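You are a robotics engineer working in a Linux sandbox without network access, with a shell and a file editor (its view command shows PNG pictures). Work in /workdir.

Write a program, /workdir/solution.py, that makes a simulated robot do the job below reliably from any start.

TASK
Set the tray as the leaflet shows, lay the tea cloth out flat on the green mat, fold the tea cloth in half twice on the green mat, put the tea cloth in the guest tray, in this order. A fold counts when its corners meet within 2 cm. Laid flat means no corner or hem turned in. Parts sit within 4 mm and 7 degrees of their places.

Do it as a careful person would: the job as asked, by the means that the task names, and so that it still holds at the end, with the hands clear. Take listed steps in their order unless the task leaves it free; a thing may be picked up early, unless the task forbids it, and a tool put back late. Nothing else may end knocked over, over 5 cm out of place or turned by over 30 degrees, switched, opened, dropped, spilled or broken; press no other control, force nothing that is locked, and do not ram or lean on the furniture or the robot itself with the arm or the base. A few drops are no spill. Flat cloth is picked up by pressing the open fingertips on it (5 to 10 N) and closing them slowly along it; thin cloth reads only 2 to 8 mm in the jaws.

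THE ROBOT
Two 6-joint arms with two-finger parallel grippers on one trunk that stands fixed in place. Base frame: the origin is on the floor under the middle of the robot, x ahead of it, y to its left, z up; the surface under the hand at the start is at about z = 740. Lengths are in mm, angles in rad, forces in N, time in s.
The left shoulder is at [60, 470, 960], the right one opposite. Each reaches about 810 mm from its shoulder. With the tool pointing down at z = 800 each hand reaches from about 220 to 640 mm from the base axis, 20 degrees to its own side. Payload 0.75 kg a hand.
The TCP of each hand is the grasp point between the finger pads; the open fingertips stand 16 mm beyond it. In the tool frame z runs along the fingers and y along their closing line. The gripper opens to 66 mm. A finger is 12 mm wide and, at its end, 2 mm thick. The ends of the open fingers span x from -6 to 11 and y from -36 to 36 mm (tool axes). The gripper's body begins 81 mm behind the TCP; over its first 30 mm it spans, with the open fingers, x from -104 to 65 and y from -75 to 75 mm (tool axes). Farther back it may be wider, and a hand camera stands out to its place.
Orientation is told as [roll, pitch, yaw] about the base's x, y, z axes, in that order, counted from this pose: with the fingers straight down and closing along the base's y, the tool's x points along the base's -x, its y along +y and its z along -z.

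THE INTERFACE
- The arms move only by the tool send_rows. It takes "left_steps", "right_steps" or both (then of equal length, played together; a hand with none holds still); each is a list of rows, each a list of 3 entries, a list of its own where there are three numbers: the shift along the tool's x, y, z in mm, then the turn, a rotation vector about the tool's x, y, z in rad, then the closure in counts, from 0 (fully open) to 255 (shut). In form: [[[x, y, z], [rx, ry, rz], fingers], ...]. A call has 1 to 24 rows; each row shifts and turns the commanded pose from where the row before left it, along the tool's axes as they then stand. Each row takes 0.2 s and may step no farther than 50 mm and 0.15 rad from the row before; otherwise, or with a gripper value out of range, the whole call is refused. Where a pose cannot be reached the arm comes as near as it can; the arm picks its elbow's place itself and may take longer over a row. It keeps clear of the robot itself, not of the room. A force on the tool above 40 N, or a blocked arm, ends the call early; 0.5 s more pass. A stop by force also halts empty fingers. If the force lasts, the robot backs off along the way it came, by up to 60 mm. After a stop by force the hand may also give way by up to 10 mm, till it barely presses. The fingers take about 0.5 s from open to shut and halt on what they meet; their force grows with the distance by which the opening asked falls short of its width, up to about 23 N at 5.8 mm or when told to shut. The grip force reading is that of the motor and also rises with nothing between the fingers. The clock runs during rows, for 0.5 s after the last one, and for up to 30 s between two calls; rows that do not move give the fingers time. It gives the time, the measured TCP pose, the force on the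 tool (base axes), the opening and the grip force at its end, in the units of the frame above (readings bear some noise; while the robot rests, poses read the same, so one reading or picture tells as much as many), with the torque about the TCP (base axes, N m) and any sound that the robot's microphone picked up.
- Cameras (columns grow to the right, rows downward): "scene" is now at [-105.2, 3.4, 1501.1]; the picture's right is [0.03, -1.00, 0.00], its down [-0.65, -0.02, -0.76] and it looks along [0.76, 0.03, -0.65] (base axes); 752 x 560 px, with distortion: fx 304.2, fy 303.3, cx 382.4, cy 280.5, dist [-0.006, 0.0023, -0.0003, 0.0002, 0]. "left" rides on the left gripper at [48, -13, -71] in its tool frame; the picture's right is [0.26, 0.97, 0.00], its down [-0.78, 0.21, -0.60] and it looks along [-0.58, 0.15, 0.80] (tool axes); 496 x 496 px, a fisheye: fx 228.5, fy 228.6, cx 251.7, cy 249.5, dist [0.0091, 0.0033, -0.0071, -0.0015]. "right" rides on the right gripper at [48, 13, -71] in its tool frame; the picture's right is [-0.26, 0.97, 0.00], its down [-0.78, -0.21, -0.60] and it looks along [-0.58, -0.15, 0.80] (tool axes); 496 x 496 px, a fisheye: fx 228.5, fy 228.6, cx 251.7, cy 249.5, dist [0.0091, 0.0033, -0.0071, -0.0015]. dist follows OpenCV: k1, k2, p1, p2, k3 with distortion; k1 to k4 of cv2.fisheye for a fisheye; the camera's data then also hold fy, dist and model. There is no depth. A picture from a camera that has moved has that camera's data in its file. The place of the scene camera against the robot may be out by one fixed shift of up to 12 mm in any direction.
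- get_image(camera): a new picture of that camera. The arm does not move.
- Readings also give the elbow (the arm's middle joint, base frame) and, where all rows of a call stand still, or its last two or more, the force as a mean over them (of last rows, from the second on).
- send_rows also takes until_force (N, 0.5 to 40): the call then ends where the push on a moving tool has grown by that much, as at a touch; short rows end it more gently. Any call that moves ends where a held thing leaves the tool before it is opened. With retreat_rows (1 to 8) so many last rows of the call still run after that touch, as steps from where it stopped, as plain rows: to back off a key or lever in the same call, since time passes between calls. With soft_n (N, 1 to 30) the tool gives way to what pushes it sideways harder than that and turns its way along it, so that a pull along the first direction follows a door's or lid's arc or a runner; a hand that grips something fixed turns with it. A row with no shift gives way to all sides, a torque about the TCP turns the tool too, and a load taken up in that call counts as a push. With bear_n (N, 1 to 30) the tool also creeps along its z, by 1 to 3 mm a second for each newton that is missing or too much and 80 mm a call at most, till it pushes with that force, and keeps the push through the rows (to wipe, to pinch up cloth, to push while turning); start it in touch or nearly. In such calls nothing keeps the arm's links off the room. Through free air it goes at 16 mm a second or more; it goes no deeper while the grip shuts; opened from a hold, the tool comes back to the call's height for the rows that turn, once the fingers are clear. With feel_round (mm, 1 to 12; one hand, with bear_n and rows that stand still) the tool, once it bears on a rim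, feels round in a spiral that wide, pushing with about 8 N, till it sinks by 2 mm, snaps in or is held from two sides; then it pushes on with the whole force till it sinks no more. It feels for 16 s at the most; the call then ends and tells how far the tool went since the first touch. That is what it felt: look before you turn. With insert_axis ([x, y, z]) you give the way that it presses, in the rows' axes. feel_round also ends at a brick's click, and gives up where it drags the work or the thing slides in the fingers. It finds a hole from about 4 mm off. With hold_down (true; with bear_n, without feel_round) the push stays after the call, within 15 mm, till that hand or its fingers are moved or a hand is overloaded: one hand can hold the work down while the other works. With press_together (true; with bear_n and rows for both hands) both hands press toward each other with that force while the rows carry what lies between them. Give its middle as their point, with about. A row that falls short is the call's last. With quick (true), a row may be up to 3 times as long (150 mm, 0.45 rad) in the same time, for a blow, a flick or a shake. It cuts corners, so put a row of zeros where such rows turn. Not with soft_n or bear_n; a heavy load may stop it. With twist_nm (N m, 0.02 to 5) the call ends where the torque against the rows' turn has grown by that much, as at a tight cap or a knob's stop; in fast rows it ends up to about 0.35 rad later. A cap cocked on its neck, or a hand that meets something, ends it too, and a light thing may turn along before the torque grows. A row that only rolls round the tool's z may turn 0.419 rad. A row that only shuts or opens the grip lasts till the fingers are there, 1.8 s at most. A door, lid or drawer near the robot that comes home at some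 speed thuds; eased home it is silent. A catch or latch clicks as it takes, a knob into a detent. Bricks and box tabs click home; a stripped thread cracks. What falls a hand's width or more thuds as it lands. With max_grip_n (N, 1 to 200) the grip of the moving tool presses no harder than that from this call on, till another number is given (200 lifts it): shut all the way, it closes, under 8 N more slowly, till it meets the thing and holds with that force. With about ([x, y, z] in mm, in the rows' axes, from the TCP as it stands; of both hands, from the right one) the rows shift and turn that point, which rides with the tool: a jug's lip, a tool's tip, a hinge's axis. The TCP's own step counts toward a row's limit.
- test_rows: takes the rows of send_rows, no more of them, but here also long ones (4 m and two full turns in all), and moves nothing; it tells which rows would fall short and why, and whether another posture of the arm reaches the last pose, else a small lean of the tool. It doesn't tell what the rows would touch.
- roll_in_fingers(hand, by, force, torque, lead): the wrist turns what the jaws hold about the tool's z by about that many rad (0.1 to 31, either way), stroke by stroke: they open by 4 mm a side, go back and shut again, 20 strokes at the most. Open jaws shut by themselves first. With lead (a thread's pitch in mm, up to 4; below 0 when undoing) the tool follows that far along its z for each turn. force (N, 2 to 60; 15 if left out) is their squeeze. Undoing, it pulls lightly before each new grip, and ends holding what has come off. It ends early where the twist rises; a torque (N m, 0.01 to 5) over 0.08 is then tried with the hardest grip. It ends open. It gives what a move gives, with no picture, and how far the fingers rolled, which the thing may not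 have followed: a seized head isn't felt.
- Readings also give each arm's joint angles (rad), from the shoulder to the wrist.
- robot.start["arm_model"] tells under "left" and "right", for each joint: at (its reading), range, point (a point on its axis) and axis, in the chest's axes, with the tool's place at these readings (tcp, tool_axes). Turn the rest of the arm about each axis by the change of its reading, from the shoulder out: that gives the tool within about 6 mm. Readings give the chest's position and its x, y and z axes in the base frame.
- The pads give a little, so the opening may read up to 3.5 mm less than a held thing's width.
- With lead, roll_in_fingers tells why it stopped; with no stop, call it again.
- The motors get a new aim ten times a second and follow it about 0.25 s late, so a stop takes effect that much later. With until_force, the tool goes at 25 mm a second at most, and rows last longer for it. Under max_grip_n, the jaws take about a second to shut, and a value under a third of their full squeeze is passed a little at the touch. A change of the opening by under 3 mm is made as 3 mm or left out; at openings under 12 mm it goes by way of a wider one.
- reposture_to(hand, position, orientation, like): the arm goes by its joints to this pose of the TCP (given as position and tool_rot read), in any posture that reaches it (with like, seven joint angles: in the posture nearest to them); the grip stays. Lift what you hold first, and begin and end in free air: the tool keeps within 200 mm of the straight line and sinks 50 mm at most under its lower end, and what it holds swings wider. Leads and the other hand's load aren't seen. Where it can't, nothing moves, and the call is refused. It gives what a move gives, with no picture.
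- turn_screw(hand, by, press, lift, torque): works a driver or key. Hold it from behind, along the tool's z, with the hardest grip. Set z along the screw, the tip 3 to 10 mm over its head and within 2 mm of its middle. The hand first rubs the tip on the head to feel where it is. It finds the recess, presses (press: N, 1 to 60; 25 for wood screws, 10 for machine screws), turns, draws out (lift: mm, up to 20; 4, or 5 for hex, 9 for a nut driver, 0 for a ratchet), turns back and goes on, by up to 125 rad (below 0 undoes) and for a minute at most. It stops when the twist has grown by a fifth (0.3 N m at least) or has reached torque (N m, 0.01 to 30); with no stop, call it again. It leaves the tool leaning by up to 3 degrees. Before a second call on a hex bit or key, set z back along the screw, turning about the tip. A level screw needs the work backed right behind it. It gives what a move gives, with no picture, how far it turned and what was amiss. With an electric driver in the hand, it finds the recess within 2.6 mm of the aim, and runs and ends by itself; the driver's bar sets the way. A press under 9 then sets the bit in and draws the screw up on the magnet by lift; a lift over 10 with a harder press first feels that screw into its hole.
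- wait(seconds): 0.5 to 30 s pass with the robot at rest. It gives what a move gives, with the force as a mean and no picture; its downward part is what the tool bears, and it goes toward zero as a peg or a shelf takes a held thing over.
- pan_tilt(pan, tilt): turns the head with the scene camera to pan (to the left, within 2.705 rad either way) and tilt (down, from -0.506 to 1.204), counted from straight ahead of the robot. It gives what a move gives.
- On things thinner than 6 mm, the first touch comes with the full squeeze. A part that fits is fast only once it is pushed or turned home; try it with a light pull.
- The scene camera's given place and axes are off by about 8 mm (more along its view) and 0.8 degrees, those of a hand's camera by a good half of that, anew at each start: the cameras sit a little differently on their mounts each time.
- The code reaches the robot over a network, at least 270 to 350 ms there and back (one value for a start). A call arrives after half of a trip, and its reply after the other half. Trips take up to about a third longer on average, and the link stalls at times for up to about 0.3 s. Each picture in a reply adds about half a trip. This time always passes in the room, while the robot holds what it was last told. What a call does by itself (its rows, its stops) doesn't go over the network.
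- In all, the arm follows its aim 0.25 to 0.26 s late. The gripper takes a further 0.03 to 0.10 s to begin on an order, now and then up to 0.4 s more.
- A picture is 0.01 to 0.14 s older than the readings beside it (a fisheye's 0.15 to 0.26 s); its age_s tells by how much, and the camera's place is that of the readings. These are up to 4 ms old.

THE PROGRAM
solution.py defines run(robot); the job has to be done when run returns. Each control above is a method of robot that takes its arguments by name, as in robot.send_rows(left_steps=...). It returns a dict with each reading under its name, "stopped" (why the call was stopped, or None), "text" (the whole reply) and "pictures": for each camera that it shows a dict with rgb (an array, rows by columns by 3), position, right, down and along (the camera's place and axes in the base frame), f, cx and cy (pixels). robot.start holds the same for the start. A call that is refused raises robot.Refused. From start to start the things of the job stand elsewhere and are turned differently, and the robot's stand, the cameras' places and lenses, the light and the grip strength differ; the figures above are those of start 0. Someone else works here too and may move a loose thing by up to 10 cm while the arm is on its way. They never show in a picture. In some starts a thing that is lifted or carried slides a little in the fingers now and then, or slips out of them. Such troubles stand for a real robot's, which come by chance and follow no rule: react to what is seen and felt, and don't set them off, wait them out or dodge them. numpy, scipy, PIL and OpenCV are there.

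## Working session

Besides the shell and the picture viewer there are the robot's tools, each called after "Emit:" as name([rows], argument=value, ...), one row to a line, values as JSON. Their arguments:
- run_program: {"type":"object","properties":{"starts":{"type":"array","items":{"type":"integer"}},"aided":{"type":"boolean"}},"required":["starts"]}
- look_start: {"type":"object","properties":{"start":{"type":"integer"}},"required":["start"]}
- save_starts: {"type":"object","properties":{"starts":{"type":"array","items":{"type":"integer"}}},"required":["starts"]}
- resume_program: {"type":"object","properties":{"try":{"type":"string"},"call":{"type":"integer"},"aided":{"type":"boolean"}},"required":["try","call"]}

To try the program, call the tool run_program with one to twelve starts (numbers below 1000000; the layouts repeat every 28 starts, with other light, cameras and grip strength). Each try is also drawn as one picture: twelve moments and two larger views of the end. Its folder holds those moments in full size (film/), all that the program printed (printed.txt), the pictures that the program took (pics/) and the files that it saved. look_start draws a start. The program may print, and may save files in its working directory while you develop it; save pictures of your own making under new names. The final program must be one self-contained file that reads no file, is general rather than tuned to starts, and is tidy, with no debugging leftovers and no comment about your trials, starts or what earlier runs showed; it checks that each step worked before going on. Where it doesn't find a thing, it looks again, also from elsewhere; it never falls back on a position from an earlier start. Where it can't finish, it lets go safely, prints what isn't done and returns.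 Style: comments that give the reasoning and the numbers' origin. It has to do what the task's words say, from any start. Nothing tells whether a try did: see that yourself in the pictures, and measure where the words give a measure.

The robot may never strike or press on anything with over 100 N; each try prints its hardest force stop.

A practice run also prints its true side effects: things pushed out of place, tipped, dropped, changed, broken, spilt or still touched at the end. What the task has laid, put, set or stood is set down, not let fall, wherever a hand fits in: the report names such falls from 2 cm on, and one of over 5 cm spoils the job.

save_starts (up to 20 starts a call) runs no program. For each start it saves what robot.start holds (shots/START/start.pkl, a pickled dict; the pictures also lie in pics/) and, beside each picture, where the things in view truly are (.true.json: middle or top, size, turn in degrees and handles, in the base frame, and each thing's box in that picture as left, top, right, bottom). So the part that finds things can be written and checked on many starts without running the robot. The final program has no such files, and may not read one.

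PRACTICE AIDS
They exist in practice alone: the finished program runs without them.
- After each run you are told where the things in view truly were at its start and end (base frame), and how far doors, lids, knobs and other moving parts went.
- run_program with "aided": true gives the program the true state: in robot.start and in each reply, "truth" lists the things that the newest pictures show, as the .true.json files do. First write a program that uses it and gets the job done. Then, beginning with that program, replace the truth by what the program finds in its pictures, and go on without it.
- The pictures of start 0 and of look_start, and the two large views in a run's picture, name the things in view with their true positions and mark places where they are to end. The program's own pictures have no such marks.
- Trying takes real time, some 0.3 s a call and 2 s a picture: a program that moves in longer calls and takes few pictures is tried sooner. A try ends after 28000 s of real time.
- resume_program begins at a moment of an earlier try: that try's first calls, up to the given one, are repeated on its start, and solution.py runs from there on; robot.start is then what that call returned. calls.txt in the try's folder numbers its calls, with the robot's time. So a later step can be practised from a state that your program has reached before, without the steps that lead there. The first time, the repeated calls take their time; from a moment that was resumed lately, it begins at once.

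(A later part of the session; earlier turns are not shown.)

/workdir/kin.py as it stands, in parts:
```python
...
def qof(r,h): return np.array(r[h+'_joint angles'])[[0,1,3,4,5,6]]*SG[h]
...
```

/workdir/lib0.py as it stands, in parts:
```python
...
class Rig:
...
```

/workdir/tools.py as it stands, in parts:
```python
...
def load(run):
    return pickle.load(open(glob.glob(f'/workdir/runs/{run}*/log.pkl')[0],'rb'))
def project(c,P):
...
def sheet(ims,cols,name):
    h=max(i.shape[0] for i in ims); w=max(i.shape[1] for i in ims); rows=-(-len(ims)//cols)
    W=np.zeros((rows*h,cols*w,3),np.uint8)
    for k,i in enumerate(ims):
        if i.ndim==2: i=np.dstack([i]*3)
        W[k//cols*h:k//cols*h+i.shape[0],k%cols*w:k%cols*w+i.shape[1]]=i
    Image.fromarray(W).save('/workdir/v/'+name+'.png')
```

Emit:
run_program(starts=[0,1,7,14,20,22], aided=true)

```text
start 0: the program ran to its end; ended at 289 s after 196 calls; force stops 0; side effects: none; picture: runs/005_start0/film.png
truly, at the start (base frame, mm): drip bowl middle [538.0, 494.0, 755.0], turned 112.0 degrees; tea mug middle [589.0, 247.0, 777.0], turned 169.0 degrees; tea infuser middle [747.0, 346.0, 764.0], turned 168.0 degrees; mug lid middle [633.0, 352.0, 754.0], turned -1.0 degrees; tea cloth middle [417.0, 321.0, 760.0], its own corners [[359.0, 416.0, 750.0], [331.0, 248.0, 749.0], [463.0, 222.0, 745.0], [513.0, 392.0, 745.0]], 32% lying open; green mat top [465.0, 30.0, 740.0], turned -90.0 degrees; tray top [413.0, -300.0, 746.0], turned -90.0 degrees; bamboo basket middle [418.0, 321.0, 755.0], turned -102.0 degrees; guest tray middle [460.0, -300.0, 748.0], turned 180.0 degrees
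truly, at the end (base frame, mm): drip bowl middle [538.0, 494.0, 755.0], turned 112.0 degrees; tea mug middle [589.0, 247.0, 777.0], turned 169.0 degrees; tea infuser middle [747.0, 346.0, 764.0], turned 168.0 degrees; mug lid middle [633.0, 352.0, 754.0], turned -1.0 degrees; tea cloth middle [417.0, 321.0, 760.0], its own corners [[359.0, 416.0, 750.0], [331.0, 248.0, 749.0], [463.0, 222.0, 745.0], [513.0, 392.0, 745.0]], 32% lying open; green mat top [465.0, 30.0, 740.0], turned -90.0 degrees; tray top [413.0, -300.0, 746.0], turned -90.0 degrees; guest tray middle [460.0, -300.0, 748.0], turned 180.0 degrees; bamboo basket middle [418.0, 321.0, 755.0], turned -102.0 degrees
6.0 None [] 233.0
157 right cmd [ 480.8 -139.7  944. ] err [-0.8  1.2 -8.6] roterr [0.2 0.9 0.3] F [2.4, 1.9, -1.2] w 66.0 None [] 235.1
159 right cmd [ 478.2 -142.3  942.7] err [-1.7  1.4 -9. ] roterr [0.2 1.1 0.3] F [3.0, 2.0, -0.5] w 66.0 None [] 237.1
161 right cmd [ 476.7 -140.   945.6] err [ -0.7  -0.9 -10.6] roterr [0.2 1.2 0.1] F [1.8, 1.1, -1.4] w 66.0 None [] 238.9
163 right cmd [ 479.3 -143.1  946. ] err [ -3.3   0.8 -11. ] roterr [-0.1  1.3  0.3] F [0.8, 0.7, -1.7] w 66.0 None [] 240.7
165 right cmd [347.5 -32.8 933.1] err [-0.6 -3.5 -0.3] roterr [ 0.1  0.2 -0. ] F [-0.2, -1.5, -0.6] w 66.0 None [] 244.7
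167 right cmd [ 340.6 -237.4  889.6] err [-0.6  1.7 -3.4] roterr [0.6 0.7 0.1] F [1.8, 1.5, -1.2] w 66.0 None [] 249.1
169 right cmd [ 462.5 -183.8  890.7] err [-1.8  1.8  1.1] roterr [ 0.9  0.3 -0.2] F [-2.5, -2.5, -0.5] w 66.0 None [] 252.5
171 right cmd [287.3 -38.  918.5] err [ 0.1  1.2 -5.3] roterr [-0.5  0.5  0.1] F [1.7, 2.6, 0.0] w 66.0 None [] 255.7
173 right cmd [296.9 -48.8 914.6] err [-1.4  0.9 -4.2] roterr [-0.5  0.4  0.1] F [-0.2, 3.3, -0.7] w 66.0 None [] 258.0
175 right cmd [298.4 -48.2 918.2] err [-2.6 -1.7 -7.1] roterr [-0.8  0.6  0.1] F [0.2, 0.9, -1.7] w 66.0 None [] 259.8
177 right cmd [297.  -32.8 937.8] err [ 0.  -3.5 -5.3] roterr [-0.5  0.5 -0.1] F [-0.8, -1.0, -0.7] w 66.0 None [] 262.6
179 right cmd [282.8 -53.2 940.6] err [ 1.7 -0.7 -4.2] roterr [-0.5  0.4 -0.2] F [1.7, 3.0, -0.2] w 66.0 None [] 265.4
181 right cmd [ 481.7 -139.6  913.2] err [-2.2 -2.1  2.9] roterr [ 0.9  0.3 -0.4] F [-3.1, -2.7, -0.7] w 66.0 None [] 268.2
183 right cmd [ 331.5 -163.7  903.9] err [-0.6 -0.2 -4. ] roterr [-0.2  0.6  0.1] F [2.2, 2.0, 0.3] w 66.0 None [] 271.9
185 right cmd [ 300 -450 1000] err [ 1.8  0.2 -1.9] roterr [ 1.2  0.2 -0. ] F [2.3, -1.2, 0.9] w 66.0 None [] 274.9
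186 right cmd [ 300 -450 1000] err [ 1.4  0.  -2. ] roterr [1.2 0.2 0.1] F [1.2, 0.8, 0.2] w 66.0 None [] 276.8
188 right cmd [ 300 -450 1000] err [ 1.   0.1 -2.3] roterr [1.2 0.2 0.1] F [2.4, -0.2, 0.4] w 49.0 None [] 279.4
190 right cmd [ 300 -450 1000] err [ 0.7  0.  -2.2] roterr [1.2 0.2 0.1] F [2.1, 0.6, -0.3] w 33.0 None [] 281.9
192 right cmd [ 300 -450 1000] err [ 0.1  0.  -2.2] roterr [1.2 0.2 0.1] F [1.5, 0.4, 1.6] w 16.0 None [] 284.5
194 right cmd [ 300 -450 1000] err [-0.1  0.  -2.2] roterr [1.2 0.2 0.1] F [1.5, 0.1, -0.3] w 0.0 None [] 287.0
196 right cmd [ 300 -450 1000] err [-0.2  0.  -2.2] roterr [1.1 0.2 0.1] F [0.9, -0.7, 0.7] w 65.6 None [] 289.0

start 1: the program ran to its end; ended at 257 s after 196 calls; force stops 0; side effects: none; picture: runs/005_start1/film.png
truly, at the start (base frame, mm): drip bowl middle [536.0, 140.0, 755.0], turned -33.0 degrees; tea mug middle [731.0, 277.0, 777.0], turned 37.0 degrees; tea infuser middle [547.0, 336.0, 764.0], turned -108.0 degrees; mug lid middle [690.0, 407.0, 754.0], turned 83.0 degrees; tea cloth middle [384.0, 235.0, 760.0], its own corners [[303.0, 311.0, 750.0], [321.0, 142.0, 749.0], [456.0, 152.0, 745.0], [458.0, 329.0, 745.0]], 32% lying open; green mat top [465.0, -70.0, 740.0], turned -90.0 degrees; tray top [413.0, -400.0, 746.0], turned -90.0 degrees; bamboo basket middle [386.0, 236.0, 755.0], turned -86.0 degrees
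truly, at the end (base frame, mm): drip bowl middle [536.0, 140.0, 755.0], turned -33.0 degrees; tea mug middle [731.0, 277.0, 777.0], turned 37.0 degrees; tea infuser middle [547.0, 336.0, 764.0], turned -108.0 degrees; mug lid middle [690.0, 407.0, 754.0], turned 83.0 degrees; tea cloth middle [384.0, 235.0, 760.0], its own corners [[303.0, 311.0, 750.0], [321.0, 142.0, 749.0], [456.0, 152.0, 745.0], [458.0, 329.0, 745.0]], 32% lying open; green mat top [465.0, -70.0, 740.0], turned -90.0 degrees; tray top [413.0, -400.0, 746.0], turned -90.0 degrees; guest tray middle [460.0, -400.0, 748.0], turned 180.0 degrees; bamboo basket middle [386.0, 236.0, 755.0], turned -86.0 degrees
right cmd [ 304.4 -266.8  860.3] err [ 1.4  2.6 -3.5] roterr [ 0.5  0.5 -0.1] F [2.0, 1.2, -0.9] w 66.0 None [] 210.9
159 right cmd [ 293.8 -258.9  867.4] err [ 0.8  2.5 -3.7] roterr [ 0.8  0.3 -0.3] F [2.1, 1.8, -1.9] w 66.0 None [] 213.2
161 right cmd [ 294.5 -262.4  865.7] err [-1.1  3.4 -2.2] roterr [ 0.5  0.4 -0.1] F [1.7, 2.1, -0.3] w 66.0 None [] 214.7
163 right cmd [ 287.9 -266.7  864.8] err [ 0.   2.6 -2.9] roterr [ 0.5  0.5 -0.1] F [1.1, 1.6, -1.5] w 66.0 None [] 216.5
165 right cmd [ 378.8 -191.9  915.4] err [-3.6  1.3 -0.4] roterr [0.5 0.2 0.4] F [-2.4, -0.5, 0.8] w 66.0 None [] 219.8
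167 right cmd [ 429.9 -257.7  869.6] err [-3.4  4.5 -0.8] roterr [ 0.9  0.2 -0.2] F [-2.8, -1.6, 0.1] w 66.0 None [] 222.6
169 right cmd [ 271.9 -291.   990.3] err [ 0.7  2.9 -1.4] roterr [0.5 0.  0.1] F [2.0, 1.2, -0.2] w 66.0 None [] 225.2
171 right cmd [ 480.8 -180.7  883.9] err [-2.1  3.2 -2.9] roterr [ 0.4  0.8 -0. ] F [-3.2, -2.6, 0.0] w 66.0 None [] 228.0
173 right cmd [ 483.9 -188.   884.7] err [-1.9  5.4 -4.9] roterr [ 0.5  0.7 -0. ] F [1.8, 0.7, 1.1] w 66.0 None [] 229.8
175 right cmd [ 477.8 -191.   880.6] err [ -2.5   3.2 -11.8] roterr [-0.1  1.4 -0. ] F [3.1, 3.1, -0.3] w 66.0 None [] 231.6
177 right cmd [ 475.1 -189.3  883. ] err [ -0.8   1.3 -12.1] roterr [-0.   1.4 -0. ] F [3.6, 2.1, 0.0] w 66.0 None [] 233.2
179 right cmd [ 492.6 -193.   900.3] err [-3.3  1.4 -3.2] roterr [0.4 0.6 0. ] F [-2.5, -2.5, -1.0] w 66.0 None [] 235.9
181 right cmd [ 411.9 -178.8  881. ] err [ 1.  -2.1 -9.8] roterr [-0.2  0.9  0. ] F [3.3, 2.4, -0.3] w 66.0 None [] 238.5
183 right cmd [ 325.2 -256.7  922.6] err [-3.8 -0.5 -3.2] roterr [0.4 0.5 0.1] F [3.1, 1.8, 0.8] w 66.0 None [] 240.7
185 right cmd [ 300 -450 1000] err [-3.2  1.3 -8.6] roterr [1.2 0.4 0.1] F [-1.8, 0.5, -1.3] w 66.0 None [] 243.2
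186 right cmd [ 300 -450 1000] err [-3.2  1.2 -8.1] roterr [1.2 0.5 0.1] F [-1.2, -0.3, -1.3] w 66.0 None [] 244.9
188 right cmd [ 300 -450 1000] err [-2.8  0.9 -7.7] roterr [1.2 0.4 0.1] F [-1.1, -0.1, 0.2] w 49.0 None [] 247.3
190 right cmd [ 300 -450 1000] err [-2.5  0.9 -7.5] roterr [1.2 0.3 0.1] F [-0.3, -0.8, -0.8] w 33.0 None [] 249.8
192 right cmd [ 300 -450 1000] err [-2.3  0.9 -7.3] roterr [1.2 0.3 0.1] F [-0.5, -1.4, -0.1] w 15.9 None [] 252.1
194 right cmd [ 300 -450 1000] err [-2.3  0.8 -7.4] roterr [1.1 0.4 0.1] F [-1.9, -0.8, -1.5] w 0.0 None [] 254.5
196 right cmd [ 300 -450 1000] err [-2.1  0.8 -7.2] roterr [1.1 0.4 0.1] F [0.0, -0.1, 0.2] w 65.6 None [] 256.7

start 7: the program ran to its end; ended at 265 s after 196 calls; force stops 0; side effects: none; picture: runs/005_start7/film.png
truly, at the start (base frame, mm): drip bowl middle [593.0, 142.0, 755.0], turned 101.0 degrees; tea mug middle [664.0, 329.0, 777.0], turned -117.0 degrees; tea infuser middle [692.0, 202.0, 764.0], turned -79.0 degrees; mug lid middle [588.0, 232.0, 754.0], turned 9.0 degrees; tea cloth middle [436.0, 280.0, 760.0], its own corners [[367.0, 367.0, 750.0], [358.0, 197.0, 749.0], [493.0, 186.0, 745.0], [523.0, 361.0, 745.0]], 32% lying open; green mat top [515.0, -70.0, 740.0], turned -90.0 degrees; tray top [463.0, -400.0, 746.0], turned -90.0 degrees; guest tray middle [510.0, -400.0, 748.0], turned 180.0 degrees
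truly, at the end (base frame, mm): drip bowl middle [593.0, 142.0, 755.0], turned 101.0 degrees; tea mug middle [664.0, 329.0, 777.0], turned -117.0 degrees; tea infuser middle [692.0, 202.0, 764.0], turned -79.0 degrees; mug lid middle [588.0, 232.0, 754.0], turned 9.0 degrees; tea cloth middle [436.0, 280.0, 760.0], its own corners [[367.0, 367.0, 750.0], [358.0, 197.0, 749.0], [493.0, 186.0, 745.0], [523.0, 361.0, 745.0]], 32% lying open; green mat top [515.0, -70.0, 740.0], turned -90.0 degrees; tray top [463.0, -400.0, 746.0], turned -90.0 degrees; guest tray middle [510.0, -400.0, 748.0], turned 180.0 degrees; bamboo basket middle [437.0, 280.0, 755.0], turned -95.0 degrees

157 right cmd [ 304.4 -266.8  860.3] err [ 0.5  1.4 -1.8] roterr [ 0.1  0.3 -0.2] F [2.6, 0.9, -0.3] w 65.9 None [] 218.2
159 right cmd [ 293.8 -258.9  867.4] err [ 1.9  1.8 -2.3] roterr [ 0.3  0.1 -0.2] F [1.4, 1.8, -0.2] w 65.9 None [] 220.5
161 right cmd [ 294.5 -262.4  865.7] err [-0.   2.1 -1.5] roterr [0.2 0.1 0. ] F [1.5, 2.4, -1.0] w 65.9 None [] 222.1
163 right cmd [ 287.9 -266.7  864.8] err [ 0.9  1.5 -1.7] roterr [ 0.2  0.1 -0.1] F [1.7, 2.1, 0.7] w 65.9 None [] 224.0
165 right cmd [ 378.8 -191.9  915.4] err [-4.5 -0.6  0.1] roterr [ 0.4 -0.   0.4] F [-2.0, -1.7, -0.1] w 65.9 None [] 227.3
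167 right cmd [ 429.9 -257.7  869.6] err [-3.1  2.4  0.5] roterr [ 0.8  0.2 -0.2] F [-3.8, -2.1, 0.5] w 65.9 None [] 230.2
169 right cmd [ 271.9 -291.   990.3] err [ 2.3  0.8 -2.6] roterr [ 0.2 -0.2  0. ] F [3.0, 1.9, 0.2] w 65.9 None [] 232.9
171 right cmd [ 480.8 -180.7  883.9] err [-4.7  1.1  0.4] roterr [0.3 0.5 0.1] F [-3.6, -1.9, -0.5] w 65.9 None [] 235.7
173 right cmd [ 483.9 -188.   884.7] err [-3.2  1.6 -0.4] roterr [0.4 0.4 0.1] F [-1.6, -1.2, -0.3] w 65.9 None [] 237.6
175 right cmd [ 477.8 -191.   880.6] err [-1.9  1.6 -6.7] roterr [-0.   0.9  0.1] F [2.9, 2.1, -0.6] w 65.9 None [] 239.5
177 right cmd [ 475.1 -189.3  883. ] err [ 0.3 -0.4 -9.3] roterr [-0.1  1.   0.1] F [3.6, 2.3, 0.0] w 65.9 None [] 241.2
179 right cmd [ 492.6 -193.   900.3] err [-3.2  1.1 -0. ] roterr [0.3 0.3 0.1] F [-3.8, -2.7, -0.6] w 65.9 None [] 244.0
181 right cmd [ 411.9 -178.8  881. ] err [-0.  -0.7 -8.4] roterr [-0.4  0.8  0.3] F [3.4, 2.3, -1.2] w 65.9 None [] 246.7
183 right cmd [ 325.2 -256.7  922.6] err [-0.4  1.6 -2. ] roterr [0.3 0.2 0.3] F [0.7, 1.7, -1.2] w 65.9 None [] 249.1
185 right cmd [ 300 -450 1000] err [-3.4  1.3 -7.3] roterr [1.1 0.5 0.1] F [-2.2, 0.2, -1.5] w 65.9 None [] 251.8
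186 right cmd [ 300 -450 1000] err [-3.4  0.7 -6.4] roterr [1.1 0.5 0.1] F [-1.1, -0.4, -0.7] w 65.9 None [] 253.7
188 right cmd [ 300 -450 1000] err [-3.3  0.7 -5.9] roterr [1.1 0.5 0.1] F [-0.7, 0.0, -1.7] w 49.0 None [] 256.1
190 right cmd [ 300 -450 1000] err [-3.4  0.6 -5.7] roterr [1.1 0.6 0.1] F [-0.5, -0.3, -0.9] w 33.1 None [] 258.4
192 right cmd [ 300 -450 1000] err [-3.1  0.6 -5.3] roterr [1.1 0.5 0.1] F [-1.2, -0.3, -1.3] w 16.0 None [] 260.9
194 right cmd [ 300 -450 1000] err [-2.7  0.6 -4.9] roterr [1.1 0.4 0.1] F [0.0, -0.5, -0.6] w 0.0 None [] 263.3
196 right cmd [ 300 -450 1000] err [-2.5  0.6 -4.6] roterr [1.1 0.4 0.1] F [0.6, -0.5, -1.1] w 65.5 None [] 265.2

start 14: the program ran to its end; ended at 284 s after 196 calls; force stops 0; side effects: none; picture: runs/005_start14/film.png
truly, at the start (base frame, mm): drip bowl middle [545.0, 394.0, 755.0], turned 175.0 degrees; tea mug middle [604.0, 204.0, 777.0], turned -75.0 degrees; tea infuser middle [726.0, 281.0, 764.0], turned 142.0 degrees; mug lid middle [609.0, 306.0, 754.0], turned -152.0 degrees; tea cloth middle [392.0, 307.0, 760.0], its own corners [[312.0, 383.0, 750.0], [327.0, 214.0, 749.0], [462.0, 222.0, 745.0], [467.0, 399.0, 745.0]], 32% lying open; green mat top [465.0, -70.0, 740.0], turned -90.0 degrees; tray top [413.0, -400.0, 746.0], turned -90.0 degrees; bamboo basket middle [394.0, 307.0, 755.0], turned -87.0 degrees
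truly, at the end (base frame, mm): drip bowl middle [545.0, 394.0, 755.0], turned 175.0 degrees; tea mug middle [604.0, 204.0, 777.0], turned -75.0 degrees; tea infuser middle [726.0, 281.0, 764.0], turned 142.0 degrees; mug lid middle [609.0, 306.0, 754.0], turned -152.0 degrees; tea cloth middle [392.0, 307.0, 760.0], its own corners [[312.0, 383.0, 750.0], [327.0, 214.0, 749.0], [462.0, 222.0, 745.0], [467.0, 399.0, 745.0]], 32% lying open; green mat top [465.0, -70.0, 740.0], turned -90.0 degrees; tray top [413.0, -400.0, 746.0], turned -90.0 degrees; guest tray middle [460.0, -400.0, 748.0], turned 180.0 degrees; bamboo basket middle [394.0, 307.0, 755.0], turned -87.0 degrees
.4 -266.8  860.3] err [ 0.6  1.7 -2.9] roterr [ 0.5  0.6 -0.2] F [2.7, 1.6, 0.1] w 66.0 None [] 233.2
159 right cmd [ 293.8 -258.9  867.4] err [ 0.9  1.7 -2.1] roterr [ 0.7  0.2 -0.1] F [2.0, 1.5, -0.7] w 66.0 None [] 235.6
161 right cmd [ 294.5 -262.4  865.7] err [-1.8  1.5 -2.1] roterr [0.4 0.5 0.1] F [1.5, 2.1, 0.8] w 66.0 None [] 237.7
163 right cmd [ 287.9 -266.7  864.8] err [-0.8  1.  -1.4] roterr [0.4 0.5 0.1] F [1.9, 2.2, -0.2] w 66.0 None [] 239.7
165 right cmd [ 378.8 -191.9  915.4] err [-3.8 -0.8  0.2] roterr [ 0.5  0.2 -0. ] F [-1.5, -1.7, 0.7] w 66.0 None [] 243.2
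167 right cmd [ 429.9 -257.7  869.6] err [-3.1  2.4  0.3] roterr [ 1.   0.2 -0.1] F [-2.1, -1.7, 0.3] w 66.0 None [] 246.3
169 right cmd [ 271.9 -291.   990.3] err [ 2.8  0.4 -2.4] roterr [0.4 0.4 0.2] F [2.3, 1.2, 0.2] w 66.0 None [] 249.2
171 right cmd [ 480.8 -180.7  883.9] err [-4.2  1.6 -2.7] roterr [0.4 0.7 0.1] F [-3.3, -2.6, -0.4] w 66.0 None [] 252.4
173 right cmd [ 483.9 -188.   884.7] err [-2.2  2.  -3.5] roterr [ 0.4  0.6 -0. ] F [1.2, 0.3, 0.6] w 66.0 None [] 254.4
175 right cmd [ 477.8 -191.   880.6] err [ -2.1   1.1 -10.8] roterr [-0.   1.4 -0. ] F [4.0, 2.2, -0.7] w 66.0 None [] 256.5
177 right cmd [ 475.1 -189.3  883. ] err [ -0.5  -0.8 -12.3] roterr [-0.   1.4 -0. ] F [4.2, 3.0, -1.2] w 66.0 None [] 258.4
179 right cmd [ 492.6 -193.   900.3] err [-3.6  0.2 -4.5] roterr [0.5 0.7 0. ] F [-2.1, -2.1, 0.0] w 66.0 None [] 261.3
181 right cmd [ 411.9 -178.8  881. ] err [-1.4 -0.3 -9.3] roterr [-0.2  0.8  0.1] F [3.3, 2.6, -0.5] w 66.0 None [] 264.2
183 right cmd [ 325.2 -256.7  922.6] err [-1.3  0.2 -1.3] roterr [ 0.1  0.7 -0. ] F [2.0, 1.2, 0.9] w 66.0 None [] 266.8
185 right cmd [ 300 -450 1000] err [-2.2  0.8 -6.3] roterr [ 1.3  0.5 -0.2] F [-0.6, 0.1, -1.3] w 66.0 None [] 269.5
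186 right cmd [ 300 -450 1000] err [-2.2  0.5 -5.5] roterr [ 1.3  0.6 -0.2] F [-0.5, -0.7, -1.0] w 66.0 None [] 271.5
188 right cmd [ 300 -450 1000] err [-2.1  0.2 -5. ] roterr [ 1.2  0.6 -0.1] F [-1.0, 0.5, -0.2] w 49.0 None [] 274.1
190 right cmd [ 300 -450 1000] err [-2.3 -0.2 -4.4] roterr [ 1.2  0.6 -0.1] F [-0.7, 0.1, -1.2] w 33.0 None [] 276.8
192 right cmd [ 300 -450 1000] err [-2.1 -0.2 -4.1] roterr [ 1.2  0.5 -0.1] F [-0.7, -0.3, -1.4] w 16.0 None [] 279.4
194 right cmd [ 300 -450 1000] err [-1.8  0.  -3.8] roterr [ 1.2  0.5 -0.1] F [0.1, -0.4, -1.6] w 0.0 None [] 282.2
196 right cmd [ 300 -450 1000] err [-1.7  0.  -3.6] roterr [ 1.2  0.5 -0.1] F [0.9, -0.9, -0.7] w 66.0 None [] 284.2

start 20: the program ran to its end; ended at 279 s after 196 calls; force stops 0; side effects: none; picture: runs/005_start20/film.png
truly, at the start (base frame, mm): drip bowl middle [555.0, 184.0, 755.0], turned 179.0 degrees; tea mug middle [654.0, 319.0, 777.0], turned 11.0 degrees; tea infuser middle [678.0, 207.0, 764.0], turned -142.0 degrees; mug lid middle [576.0, 417.0, 754.0], turned -66.0 degrees; tea cloth middle [393.0, 310.0, 760.0], its own corners [[320.0, 394.0, 750.0], [319.0, 224.0, 749.0], [454.0, 219.0, 745.0], [476.0, 395.0, 745.0]], 31% lying open; green mat top [465.0, -70.0, 740.0], turned -90.0 degrees; tray top [413.0, -400.0, 746.0], turned -90.0 degrees; bamboo basket middle [394.0, 311.0, 755.0], turned -93.0 degrees; guest tray middle [460.0, -400.0, 748.0], turned -180.0 degrees
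truly, at the end (base frame, mm): drip bowl middle [555.0, 184.0, 755.0], turned 179.0 degrees; tea mug middle [654.0, 319.0, 777.0], turned 11.0 degrees; tea infuser middle [678.0, 207.0, 764.0], turned -142.0 degrees; mug lid middle [576.0, 417.0, 754.0], turned -66.0 degrees; tea cloth middle [393.0, 310.0, 760.0], its own corners [[320.0, 394.0, 750.0], [319.0, 224.0, 749.0], [454.0, 219.0, 745.0], [476.0, 395.0, 745.0]], 31% lying open; green mat top [465.0, -70.0, 740.0], turned -90.0 degrees; tray top [413.0, -400.0, 746.0], turned -90.0 degrees; guest tray middle [460.0, -400.0, 748.0], turned -180.0 degrees; bamboo basket middle [394.0, 311.0, 755.0], turned -93.0 degrees
27.7
157 right cmd [ 304.4 -266.8  860.3] err [ 0.2  1.2 -2.5] roterr [ 0.3  0.6 -0.1] F [1.8, 2.3, -0.4] w 65.9 None [] 229.5
159 right cmd [ 293.8 -258.9  867.4] err [ 1.   1.3 -2.7] roterr [ 0.5  0.3 -0. ] F [1.6, 1.2, -0.5] w 65.9 None [] 231.9
161 right cmd [ 294.5 -262.4  865.7] err [-1.2  2.3 -2.4] roterr [0.2 0.5 0.2] F [1.8, 1.7, -0.6] w 65.9 None [] 233.8
163 right cmd [ 287.9 -266.7  864.8] err [-0.5  1.4 -2.6] roterr [0.2 0.5 0.3] F [1.7, 2.0, -0.2] w 65.9 None [] 235.8
165 right cmd [ 378.8 -191.9  915.4] err [-2.5 -0.3 -0.1] roterr [ 0.3 -0.1  0.1] F [-1.5, -0.9, -0.6] w 65.9 None [] 239.2
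167 right cmd [ 429.9 -257.7  869.6] err [-1.9  2.4  0. ] roterr [ 0.8  0.  -0.1] F [-2.3, -2.2, 0.6] w 65.9 None [] 242.2
169 right cmd [ 271.9 -291.   990.3] err [ 2.6  1.  -4.2] roterr [ 0.2 -0.   0.2] F [1.4, 0.9, -0.3] w 65.9 None [] 245.1
171 right cmd [ 480.8 -180.7  883.9] err [-1.9  0.9  0.4] roterr [0.4 0.3 0.1] F [-3.3, -1.5, 0.1] w 65.9 None [] 248.3
173 right cmd [ 483.9 -188.   884.7] err [-0.5  2.1 -0.1] roterr [0.4 0.3 0.2] F [1.3, 0.1, 0.5] w 65.9 None [] 250.3
175 right cmd [ 477.8 -191.   880.6] err [-1.3  0.1 -9. ] roterr [-0.2  1.2  0.2] F [3.0, 2.4, -1.2] w 65.9 None [] 252.3
177 right cmd [ 475.1 -189.3  883. ] err [  0.1  -1.6 -11.7] roterr [-0.2  1.3  0.1] F [3.0, 1.2, -0.7] w 65.9 None [] 254.1
179 right cmd [ 492.6 -193.   900.3] err [-2.6  1.5 -1.9] roterr [0.3 0.5 0.2] F [-1.8, -2.1, -0.1] w 65.9 None [] 257.0
181 right cmd [ 411.9 -178.8  881. ] err [-0.4 -1.  -9. ] roterr [-0.1  1.1  0.3] F [3.2, 2.4, -0.6] w 65.9 None [] 259.8
183 right cmd [ 325.2 -256.7  922.6] err [-0.6  1.7 -3.3] roterr [-0.   0.5  0.4] F [1.2, 1.2, -0.3] w 65.9 None [] 262.2
185 right cmd [ 300 -450 1000] err [-2.4  0.9 -5.3] roterr [1.1 0.5 0.2] F [-1.5, 0.0, -1.4] w 65.9 None [] 264.8
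186 right cmd [ 300 -450 1000] err [-2.5  0.6 -4.8] roterr [1.  0.5 0.2] F [-0.4, 0.1, -1.0] w 65.9 None [] 266.7
188 right cmd [ 300 -450 1000] err [-2.5  0.4 -4.3] roterr [1.  0.5 0.3] F [-0.6, 0.2, -1.0] w 48.9 None [] 269.3
190 right cmd [ 300 -450 1000] err [-2.3  0.3 -3.9] roterr [1.  0.5 0.3] F [-0.5, 0.9, 0.4] w 33.0 None [] 271.9
192 right cmd [ 300 -450 1000] err [-2.2  0.3 -3.7] roterr [1.  0.4 0.4] F [-0.4, -0.3, -1.1] w 16.0 None [] 274.5
194 right cmd [ 300 -450 1000] err [-2.1  0.2 -3.5] roterr [1.  0.4 0.2] F [1.3, 0.1, -1.2] w 0.0 None [] 277.1
196 right cmd [ 300 -450 1000] err [-2.1  0.1 -3.5] roterr [1.  0.4 0.2] F [0.6, 0.5, 0.5] w 65.7 None [] 279.1

start 22: the program ran to its end; ended at 297 s after 196 calls; force stops 0; side effects: none; picture: runs/005_start22/film.png
truly, at the start (base frame, mm): drip bowl middle [605.0, 271.0, 755.0], turned -81.0 degrees; tea mug middle [740.0, 322.0, 777.0], turned 99.0 degrees; tea infuser middle [618.0, 445.0, 764.0], turned -53.0 degrees; mug lid middle [527.0, 377.0, 754.0], turned 92.0 degrees; tea cloth middle [361.0, 362.0, 760.0], its own corners [[282.0, 439.0, 750.0], [296.0, 270.0, 749.0], [430.0, 276.0, 745.0], [437.0, 454.0, 745.0]], 32% lying open; green mat top [465.0, 30.0, 740.0], turned -90.0 degrees; tray top [413.0, -300.0, 746.0], turned -90.0 degrees; bamboo basket middle [363.0, 362.0, 755.0], turned -88.0 degrees
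truly, at the end (base frame, mm): drip bowl middle [605.0, 271.0, 755.0], turned -81.0 degrees; tea mug middle [740.0, 322.0, 777.0], turned 99.0 degrees; tea infuser middle [618.0, 445.0, 764.0], turned -53.0 degrees; mug lid middle [527.0, 377.0, 754.0], turned 92.0 degrees; tea cloth middle [361.0, 362.0, 760.0], its own corners [[282.0, 439.0, 750.0], [296.0, 270.0, 749.0], [430.0, 276.0, 745.0], [437.0, 454.0, 745.0]], 32% lying open; green mat top [465.0, 30.0, 740.0], turned -90.0 degrees; tray top [413.0, -300.0, 746.0], turned -90.0 degrees; bamboo basket middle [363.0, 362.0, 755.0], turned -88.0 degrees; guest tray middle [460.0, -300.0, 748.0], turned 180.0 degrees
ne [] 239.2
157 right cmd [ 480.8 -139.7  944. ] err [-0.4  1.6 -9.3] roterr [0.2 1.  0.3] F [3.4, 2.6, -0.7] w 66.0 None [] 241.5
159 right cmd [ 478.2 -142.3  942.7] err [-1.9  0.9 -9.4] roterr [0.1 1.2 0.3] F [3.3, 1.8, -0.7] w 66.0 None [] 243.3
161 right cmd [ 476.7 -140.   945.6] err [ -1.1  -1.8 -11.1] roterr [0.1 1.4 0.2] F [0.8, 0.4, -0.6] w 66.0 None [] 245.2
163 right cmd [ 479.3 -143.1  946. ] err [ -3.3   0.8 -11. ] roterr [0.1 1.3 0.3] F [1.4, 1.1, -0.3] w 66.0 None [] 247.0
165 right cmd [347.5 -32.8 933.1] err [-0.8 -3.1  1.5] roterr [0.3 0.3 0. ] F [-1.4, -1.7, -0.5] w 66.0 None [] 251.1
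167 right cmd [ 340.6 -237.4  889.6] err [-0.2  3.  -3. ] roterr [ 0.6  0.8 -0.1] F [2.3, 0.9, -0.8] w 66.0 None [] 255.5
169 right cmd [ 462.5 -183.8  890.7] err [-2.9  1.2  0.6] roterr [ 0.9  0.4 -0. ] F [-4.2, -2.5, 0.0] w 66.0 None [] 258.9
171 right cmd [287.3 -38.  918.5] err [ 0.3 -1.2 -4.7] roterr [-0.3  0.5  0. ] F [1.5, 3.0, 0.7] w 66.0 None [] 262.3
173 right cmd [296.9 -48.8 914.6] err [-1.9  0.6 -3.6] roterr [-0.3  0.5  0. ] F [2.1, 3.2, 0.0] w 66.0 None [] 264.7
175 right cmd [298.4 -48.2 918.2] err [-2.7 -1.4 -6.4] roterr [-0.4  0.6  0.1] F [0.8, 1.2, -1.7] w 66.0 None [] 266.5
177 right cmd [297.  -32.8 937.8] err [-1.9 -3.7 -6.6] roterr [-0.4  0.6 -0. ] F [0.3, -1.1, -1.3] w 66.0 None [] 269.4
179 right cmd [282.8 -53.2 940.6] err [ 0.7 -0.4 -3.9] roterr [-0.2  0.4 -0.1] F [1.2, 2.8, 0.0] w 66.0 None [] 272.2
181 right cmd [ 481.7 -139.6  913.2] err [-3.2 -1.   1.4] roterr [ 0.8  0.7 -0.2] F [-2.7, -2.8, -0.1] w 66.0 None [] 275.1
183 right cmd [ 331.5 -163.7  903.9] err [ 0.3 -0.5 -4.8] roterr [0.1 0.7 0.3] F [3.2, 2.2, 0.0] w 66.0 None [] 279.0
185 right cmd [ 300 -450 1000] err [ 1.2  0.5 -4.3] roterr [ 1.3  0.3 -0.1] F [1.4, -0.3, 0.1] w 66.0 None [] 282.1
186 right cmd [ 300 -450 1000] err [ 0.4  0.5 -4.3] roterr [ 1.3  0.4 -0.1] F [2.3, -0.1, -0.3] w 66.0 None [] 283.9
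188 right cmd [ 300 -450 1000] err [-0.7  0.4 -4.3] roterr [ 1.3  0.4 -0.1] F [1.8, 0.1, 1.0] w 49.1 None [] 286.6
190 right cmd [ 300 -450 1000] err [-1.1  0.4 -4.4] roterr [ 1.3  0.4 -0.1] F [3.0, 0.3, -0.9] w 33.0 None [] 289.2
192 right cmd [ 300 -450 1000] err [-1.1  0.2 -4.4] roterr [ 1.3  0.4 -0.1] F [0.8, 0.0, 0.7] w 16.1 None [] 291.9
194 right cmd [ 300 -450 1000] err [-1.3  0.1 -4.5] roterr [ 1.3  0.4 -0.1] F [2.2, 0.1, 1.3] w 0.0 None [] 294.6
196 right cmd [ 300 -450 1000] err [-1.5  0.1 -4.5] roterr [ 1.3  0.4 -0.1] F [0.9, 0.7, 0.3] w 66.0 None [] 296.6
```

```bash
cd /workdir; ls runs; du -sh runs; df -h . | tail -1
```

```text
003_start0
004_start0
005_start0
005_start1
005_start14
005_start20
005_start22
005_start7
661M	runs
/dev/vda        252G  2.1G   80G   3% /
```

```bash
cd /workdir
python3 -c "
from tools import *
L=load('005_start0')
ims=[]
for i,(n,a,r) in enumerate(L):
    if n=='pic' and a!='scene':
        c=r['pictures'][a]; im=c['rgb'].copy()
        for (x0,x1,y0,y1,z) in ((275,655,-170,230,740),(310,610,-403,-197,756)):
            C=np.array([[x0,y0,z],[x1,y0,z],[x1,y1,z],[x0,y1,z],[x0,y0,z]],float)
            P=np.concatenate([np.linspace(C[k],C[k+1],40) for k in range(4)])
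            for u,v in project(c,P): cv2.circle(im,(int(u),int(v)),1,(255,0,255),-1)
        ims.append(im)
print(len(ims))
sheet([ims[k] for k in (0,2,10,30,48,50,60,80)],4,'a')
sheet([ims[k] for k in (42,43,44,46,89,90,91,93)],4,'b')
"
```

```text
94
```

View /workdir/v/a.png

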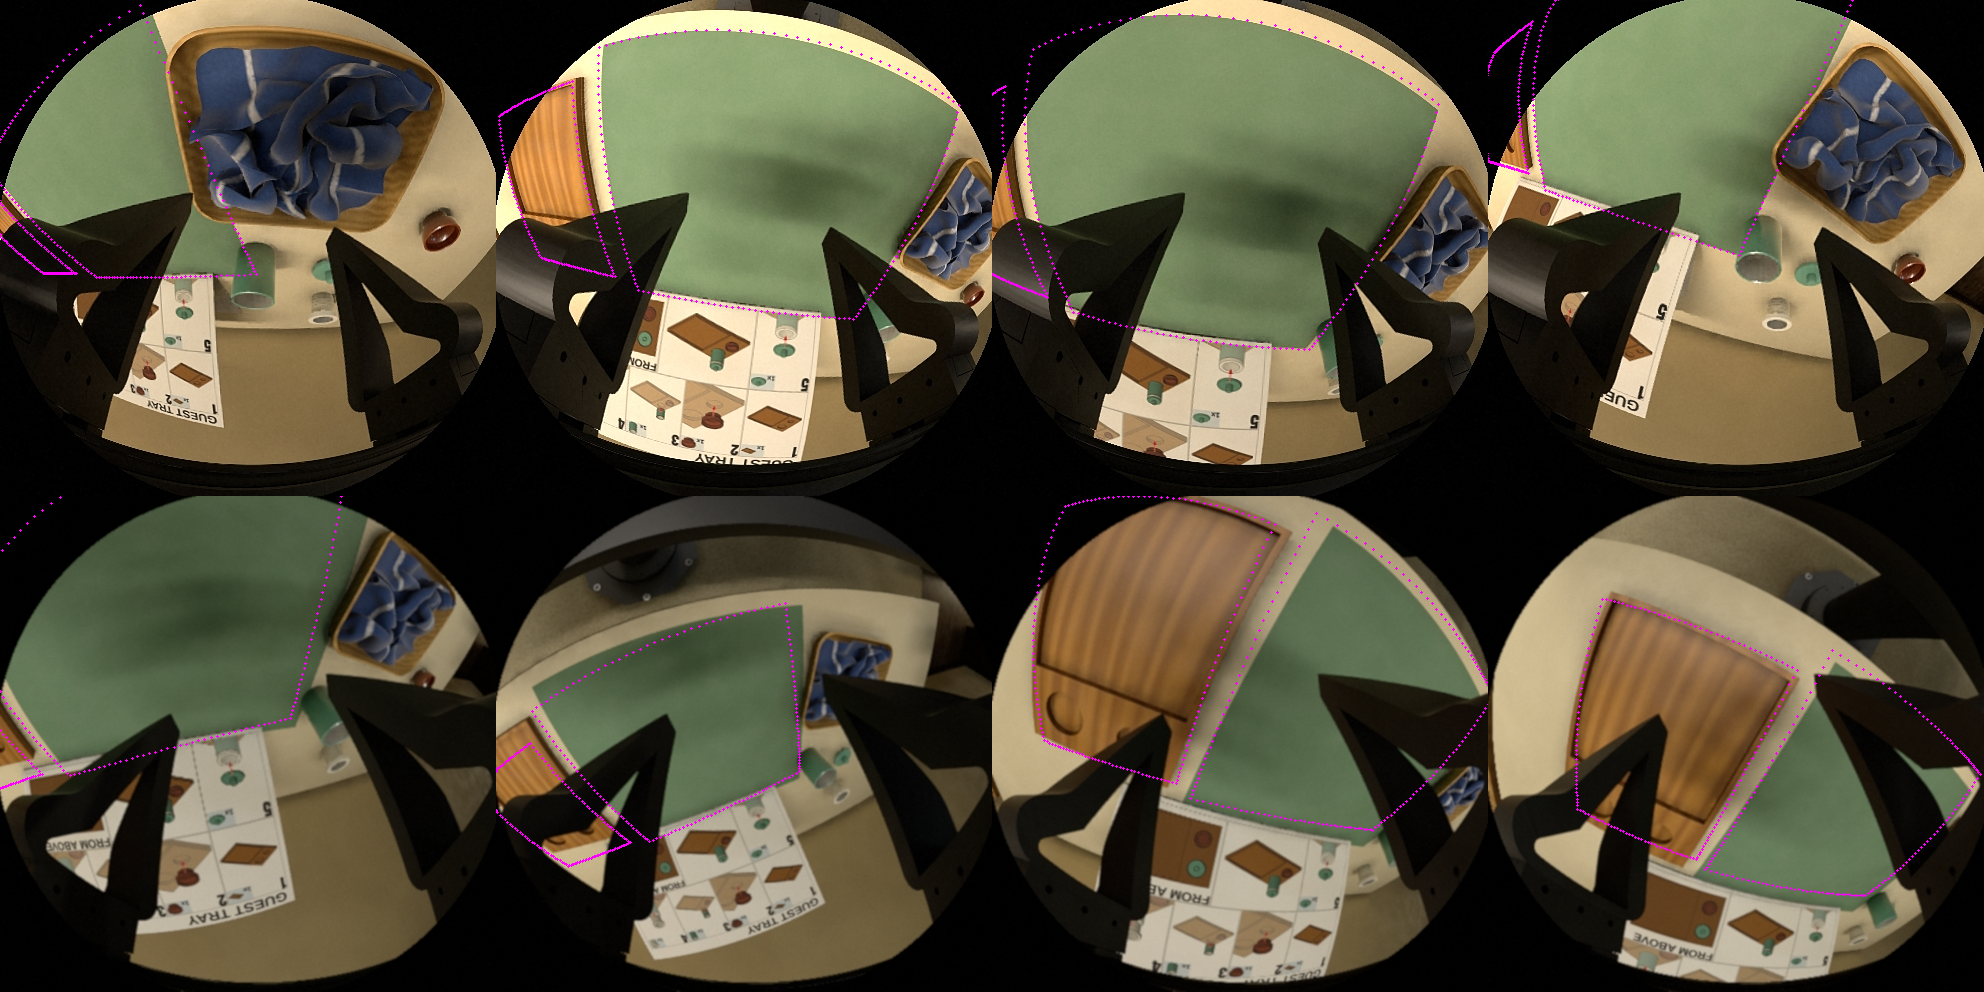

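```bash
cd /workdir; cat > colstat.py <<'E'
from tools import *
np.set_printoptions(precision=2,suppress=True,linewidth=200)
out={}
for s in range(28):
    d=pickle.load(open(f'shots/{s}/start.pkl','rb'))
    T={}
    for c in ['scene','left','right']:
        for t in json.load(open(f'shots/{s}/pics/000_{c}.true.json'))['things']: T.setdefault(t['name'],t)
    m=np.array(T['green mat']['top'])
    for cam in ('scene','left','right'):
        c=d['pictures'][cam]
        for n,P in (('mat',m+[-100,0,0]),('table',m+[-150,450,0]),('table2',m+[-190,-215,0]),('tray',m+[-100,-330,6]),('cloth',T['tea cloth']['centre'])):
            u,v=project(c,P).astype(int)
            if 10<u<c['rgb'].shape[1]-10 and 10<v<c['rgb'].shape[0]-10:
                p=np.median(c['rgb'][v-2:v+3,u-2:u+3].reshape(-1,3),0)
                if p.max()>30: out.setdefault((n,cam),[]).append([p[0],p[1],p[2],np.log((p[1]+1)/(p[0]+1)),np.log((p[2]+1)/(p[1]+1))])
for k,v in sorted(out.items()):
    v=np.array(v);print(k,len(v),np.percentile(v,5,0),np.percentile(v,95,0))
E
python3 colstat.py
```

```text
('cloth', 'left') 26 [24.5  28.25 36.75  0.02  0.1 ] [73.25 79.   95.    0.17  0.36]
('cloth', 'right') 22 [24.1  27.05 35.   -0.04 -0.03] [55.65 58.75 73.9   0.27  0.38]
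('cloth', 'scene') 25 [25.2  31.   38.2   0.04  0.19] [50.4  56.   75.    0.22  0.41]
('mat', 'left') 24 [84.   96.3  64.45  0.12 -0.43] [108.7  124.85  87.     0.21  -0.34]
('mat', 'right') 28 [67.35 79.05 50.35  0.12 -0.44] [ 99.85 115.65  80.     0.21  -0.35]
('mat', 'scene') 28 [58.35 73.   45.35  0.12 -0.47] [ 93.6  108.6   73.65   0.22  -0.33]
('table', 'left') 27 [47.6  43.8  28.4  -0.32 -0.8 ] [211.2  188.1  142.4    0.06  -0.02]
('table', 'right') 8 [41.05 38.25 38.6  -0.28 -0.33] [195.5  176.65 131.35   0.04   0.13]
('table', 'scene') 28 [118.9  105.15  80.35  -0.15  -0.34] [171.2  151.65 110.65  -0.07  -0.23]
('table2', 'left') 2 [125.85 108.7   77.8   -0.15  -0.33] [141.15 121.3   92.2   -0.15  -0.27]
('table2', 'right') 28 [136.7  117.45  83.    -0.16  -0.38] [233.95 206.6  158.25  -0.09  -0.24]
('table2', 'scene') 28 [62.15 52.35 39.45 -0.15 -0.36] [205.6  178.65 134.25  -0.06  -0.21]
('tray', 'right') 28 [136.35  94.35  50.7   -0.43  -0.72] [195.65 135.6   74.    -0.33  -0.52]
('tray', 'scene') 28 [138.    90.05  41.35  -0.45  -0.82] [186.7  127.2   63.95  -0.36  -0.67]
```

```bash
cd /workdir; cat > edges.py <<'E'
import numpy as np, cv2
from scipy.spatial.transform import Rotation as Rot
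from scipy.optimize import least_squares
def rays(c,uv):
    "unit rays in camera axes (right, down, along)"
    a=(uv[...,0]-c['cx'])/c['f']; b=(uv[...,1]-c['cy'])/c['fy']; k=c['dist']
    if c['model']=='fisheye':
        d=np.hypot(a,b)+1e-9; t=d.copy()
        for _ in range(6):
            t2=t*t; t=d/(1+t2*(k[0]+t2*(k[1]+t2*(k[2]+t2*k[3]))))
        s=np.sin(t)/d; return np.stack([a*s,b*s,np.cos(t)],-1)
    x,y=a.copy(),b.copy()
    for _ in range(5):
        r2=x*x+y*y; s=1+r2*(k[0]+r2*(k[1]+r2*k[4]))
        x,y=(a-2*k[2]*x*y-k[3]*(r2+2*x*x))/s,(b-k[2]*(r2+2*y*y)-2*k[3]*x*y)/s
    v=np.stack([x,y,np.ones_like(x)],-1); return v/np.linalg.norm(v,axis=-1,keepdims=True)
def sample(im,uv):
    uv=np.asarray(uv,np.float32); sh=uv.shape[:-1]; f=uv.reshape(-1,2); n=len(f); pad=(-n)%1000
    f=np.concatenate([f,np.zeros((pad,2),np.float32)]).reshape(-1,1000,2)
    o=cv2.remap(im,f[...,0],f[...,1],cv2.INTER_LINEAR)
    return o.reshape(-1,*im.shape[2:])[:n].reshape(*sh,*im.shape[2:])
def chroma(im):
    l=np.log(im+3.); return l[...,1]-l[...,0],l[...,2]-l[...,1]
def is_mat(im): a,b=chroma(im); return (a>.06)&(a<.3)&(b<-.22)&(im[...,1]>30)
def is_table(im): a,b=chroma(im); return (a<-.02)&(a>-.21)&(b<-.15)&(b>-.46)&(im[...,0]>70)
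def is_wood(im): a,b=chroma(im); return (a<-.24)&(b<-.42)&(im[...,0]>45)
def border(im,inside,outside,gap=4):
    m=cv2.morphologyEx(inside(im).astype(np.uint8),cv2.MORPH_OPEN,np.ones((3,3)))
    cs=[c[:,0].astype(float) for c in cv2.findContours(m,cv2.RETR_LIST,cv2.CHAIN_APPROX_NONE)[0] if len(c)>60]
    if not cs: return np.zeros((0,2)),np.zeros((0,2))
    p=np.concatenate([c[::2] for c in cs]); t=np.concatenate([(np.roll(c,-4,0)-np.roll(c,4,0))[::2] for c in cs])
    n=np.stack([-t[:,1],t[:,0]],1); n/=np.linalg.norm(n,axis=1,keepdims=True)+1e-9
    s=np.arange(-gap,gap+1.01,.5); prof=sample(im,p[:,None]+s[:,None]*n[:,None])
    ok=inside(prof[:,0])&inside(prof[:,1])&outside(prof[:,-1])&outside(prof[:,-2])
    p,n,prof=p[ok],n[ok],prof[ok]
    d=prof[:,-1]-prof[:,0]; f=np.einsum('nsk,nk->ns',prof-prof[:,:1],d)/(d*d).sum(1)[:,None]
    at=s[-1]-np.trapezoid(np.clip(f,0,1),s,axis=1)
    return p+at[:,None]*n,n
def rect(x0,x1,y0,y1,z):
    C=np.array([[x0,y0,z],[x1,y0,z],[x1,y1,z],[x0,y1,z]],float); return np.stack([C,np.roll(C,-1,0)],1)
def cam_pose(c): return np.array(c['position']),np.stack([c['right'],c['down'],c['along']],1)
def line_res(p,R,v,L):
    "signed angle of each ray v off each line L, and where along the line it falls"
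    w=v@R.T; A=L[:,0]-p; B=L[:,1]-p; N=np.cross(A,B); N/=np.linalg.norm(N,axis=1,keepdims=True)
    u=np.cross(N[None],w[:,None]); s=-(u*A).sum(-1)/((u*(B-A)).sum(-1)+1e-12)
    front=((A+s[...,None]*(B-A))*w[:,None]).sum(-1)>0
    return w@N.T,np.where(front,s,-9),N
E
cat > posefit.py <<'E'
from tools import *; from edges import *; from kin import *
import sys
def fit(c,m,leaf=None):
    im=cv2.GaussianBlur(c['rgb'].astype(np.float32),(0,0),.7)
    p0,R0=cam_pose(c); sets=[]
    for cls in (is_mat,is_wood):
        uv,n=border(im,cls,is_table); sets.append((rays(c,uv),rays(c,uv+n)-rays(c,uv),uv))
    x=np.zeros(6)
    def pose(x): return p0+x[:3],Rot.from_rotvec(x[3:]).as_matrix()@R0
    for tol in (.12,.08,.04,.02,.01,.006,.005):
        p,R=pose(x); V=[];A=[];B=[];ID=[];UV=[]
        Lm=rect(m[0]-190,m[0]+190,m[1]-200,m[1]+200,740.5); Lt=rect(m[0]-155,m[0]+145,m[1]-433,m[1]-227,756)
        for k in range(4):
            d=Lt[k,1]-Lt[k,0]
            if np.cross(d,p-Lt[k,0])[2]<0: Lt[k,:,2]=740
        for j,((v,n,uv),L) in enumerate(zip(sets,(Lm,Lt))):
            if not len(v): continue
            r,s,N=line_res(p,R,v,L); al=((n/np.linalg.norm(n,axis=1,keepdims=True))@R.T)@N.T
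            cost=np.where((s>-.05)&(s<1.05)&(al>.85),abs(r),9); k=cost.argmin(1); ok=cost.min(1)<tol
            if j==0: ok&=~((k==1)&(s[np.arange(len(k)),k]<.85))
            V.append(v[ok]);A.append(L[k[ok],0]);B.append(L[k[ok],1]);ID.append(k[ok]+4*j);UV.append(uv[ok])
        V,A,B,ID,UV=map(np.concatenate,(V,A,B,ID,UV))
        def res(x):
            p,R=pose(x); N=np.cross(A-p,B-p); N/=np.linalg.norm(N,axis=1,keepdims=True)
            return np.concatenate([((V@R.T)*N).sum(1)/(tol/3),x[:3]/15,x[3:]/.06])
        o=least_squares(res,x,loss='cauchy',x_scale=[1,1,1,.005,.005,.005]); x=o.x
    cov=np.linalg.inv(o.jac.T@o.jac)
    return dict(x=x,sd=np.sqrt(np.diag(cov)),n=np.bincount(ID,minlength=8),rms=np.std(o.fun[:-6])*tol/3*c['f'],V=V,A=A,B=B,ID=ID,pose=pose(x))
if __name__=='__main__':
    np.set_printoptions(precision=1,suppress=True,linewidth=200)
    for s in (0,1,7,14,20,22):
        L=load(f'005_start{s}/'[:-1]+'' ) if s not in(1,) else pickle.load(open('runs/005_start1/log.pkl','rb'))
        m=[t for t in L[3][2]['truth'] if t['name']=='green mat'][0]['top']; out=[]
        for i,(n,a,r) in enumerate(L):
            if n=='pic' and a!='scene':
                c=r['pictures'][a]
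                try: f=fit(c,m)
                except Exception as e: continue
                f.update(h=a,i=i,q=qof(r,a),read=cam_pose(c),F=r[a+'_contact_force'],w=r[a+'_grip_width']); out.append(f)
                if s==0 and (i<50 or 100<i<130): print(i,a[0],'q',f['q'],f['x'][:3],np.degrees(f['x'][3:]),'sd',f['sd'][:3],f['n'],round(f['rms'],2))
        pickle.dump(out,open(f'v/poses{s}.pkl','wb'))
E
time python3 posefit.py
```

```text
Traceback (most recent call last):
  File "/workdir/posefit.py", line 39, in <module>
    f.update(h=a,i=i,q=qof(r,a),read=cam_pose(c),F=r[a+'_contact_force'],w=r[a+'_grip_width']); out.append(f)
                       ~~~^^^^^
  File "/workdir/kin.py", line 8, in qof
    def qof(r,h): return np.array(r[h+'_joint angles'])[[0,1,3,4,5,6]]*SG[h]
                                  ~^^^^^^^^^^^^^^^^^^^
KeyError: 'left_joint angles'

real	0m0.574s
user	0m0.667s
sys	0m0.067s
```

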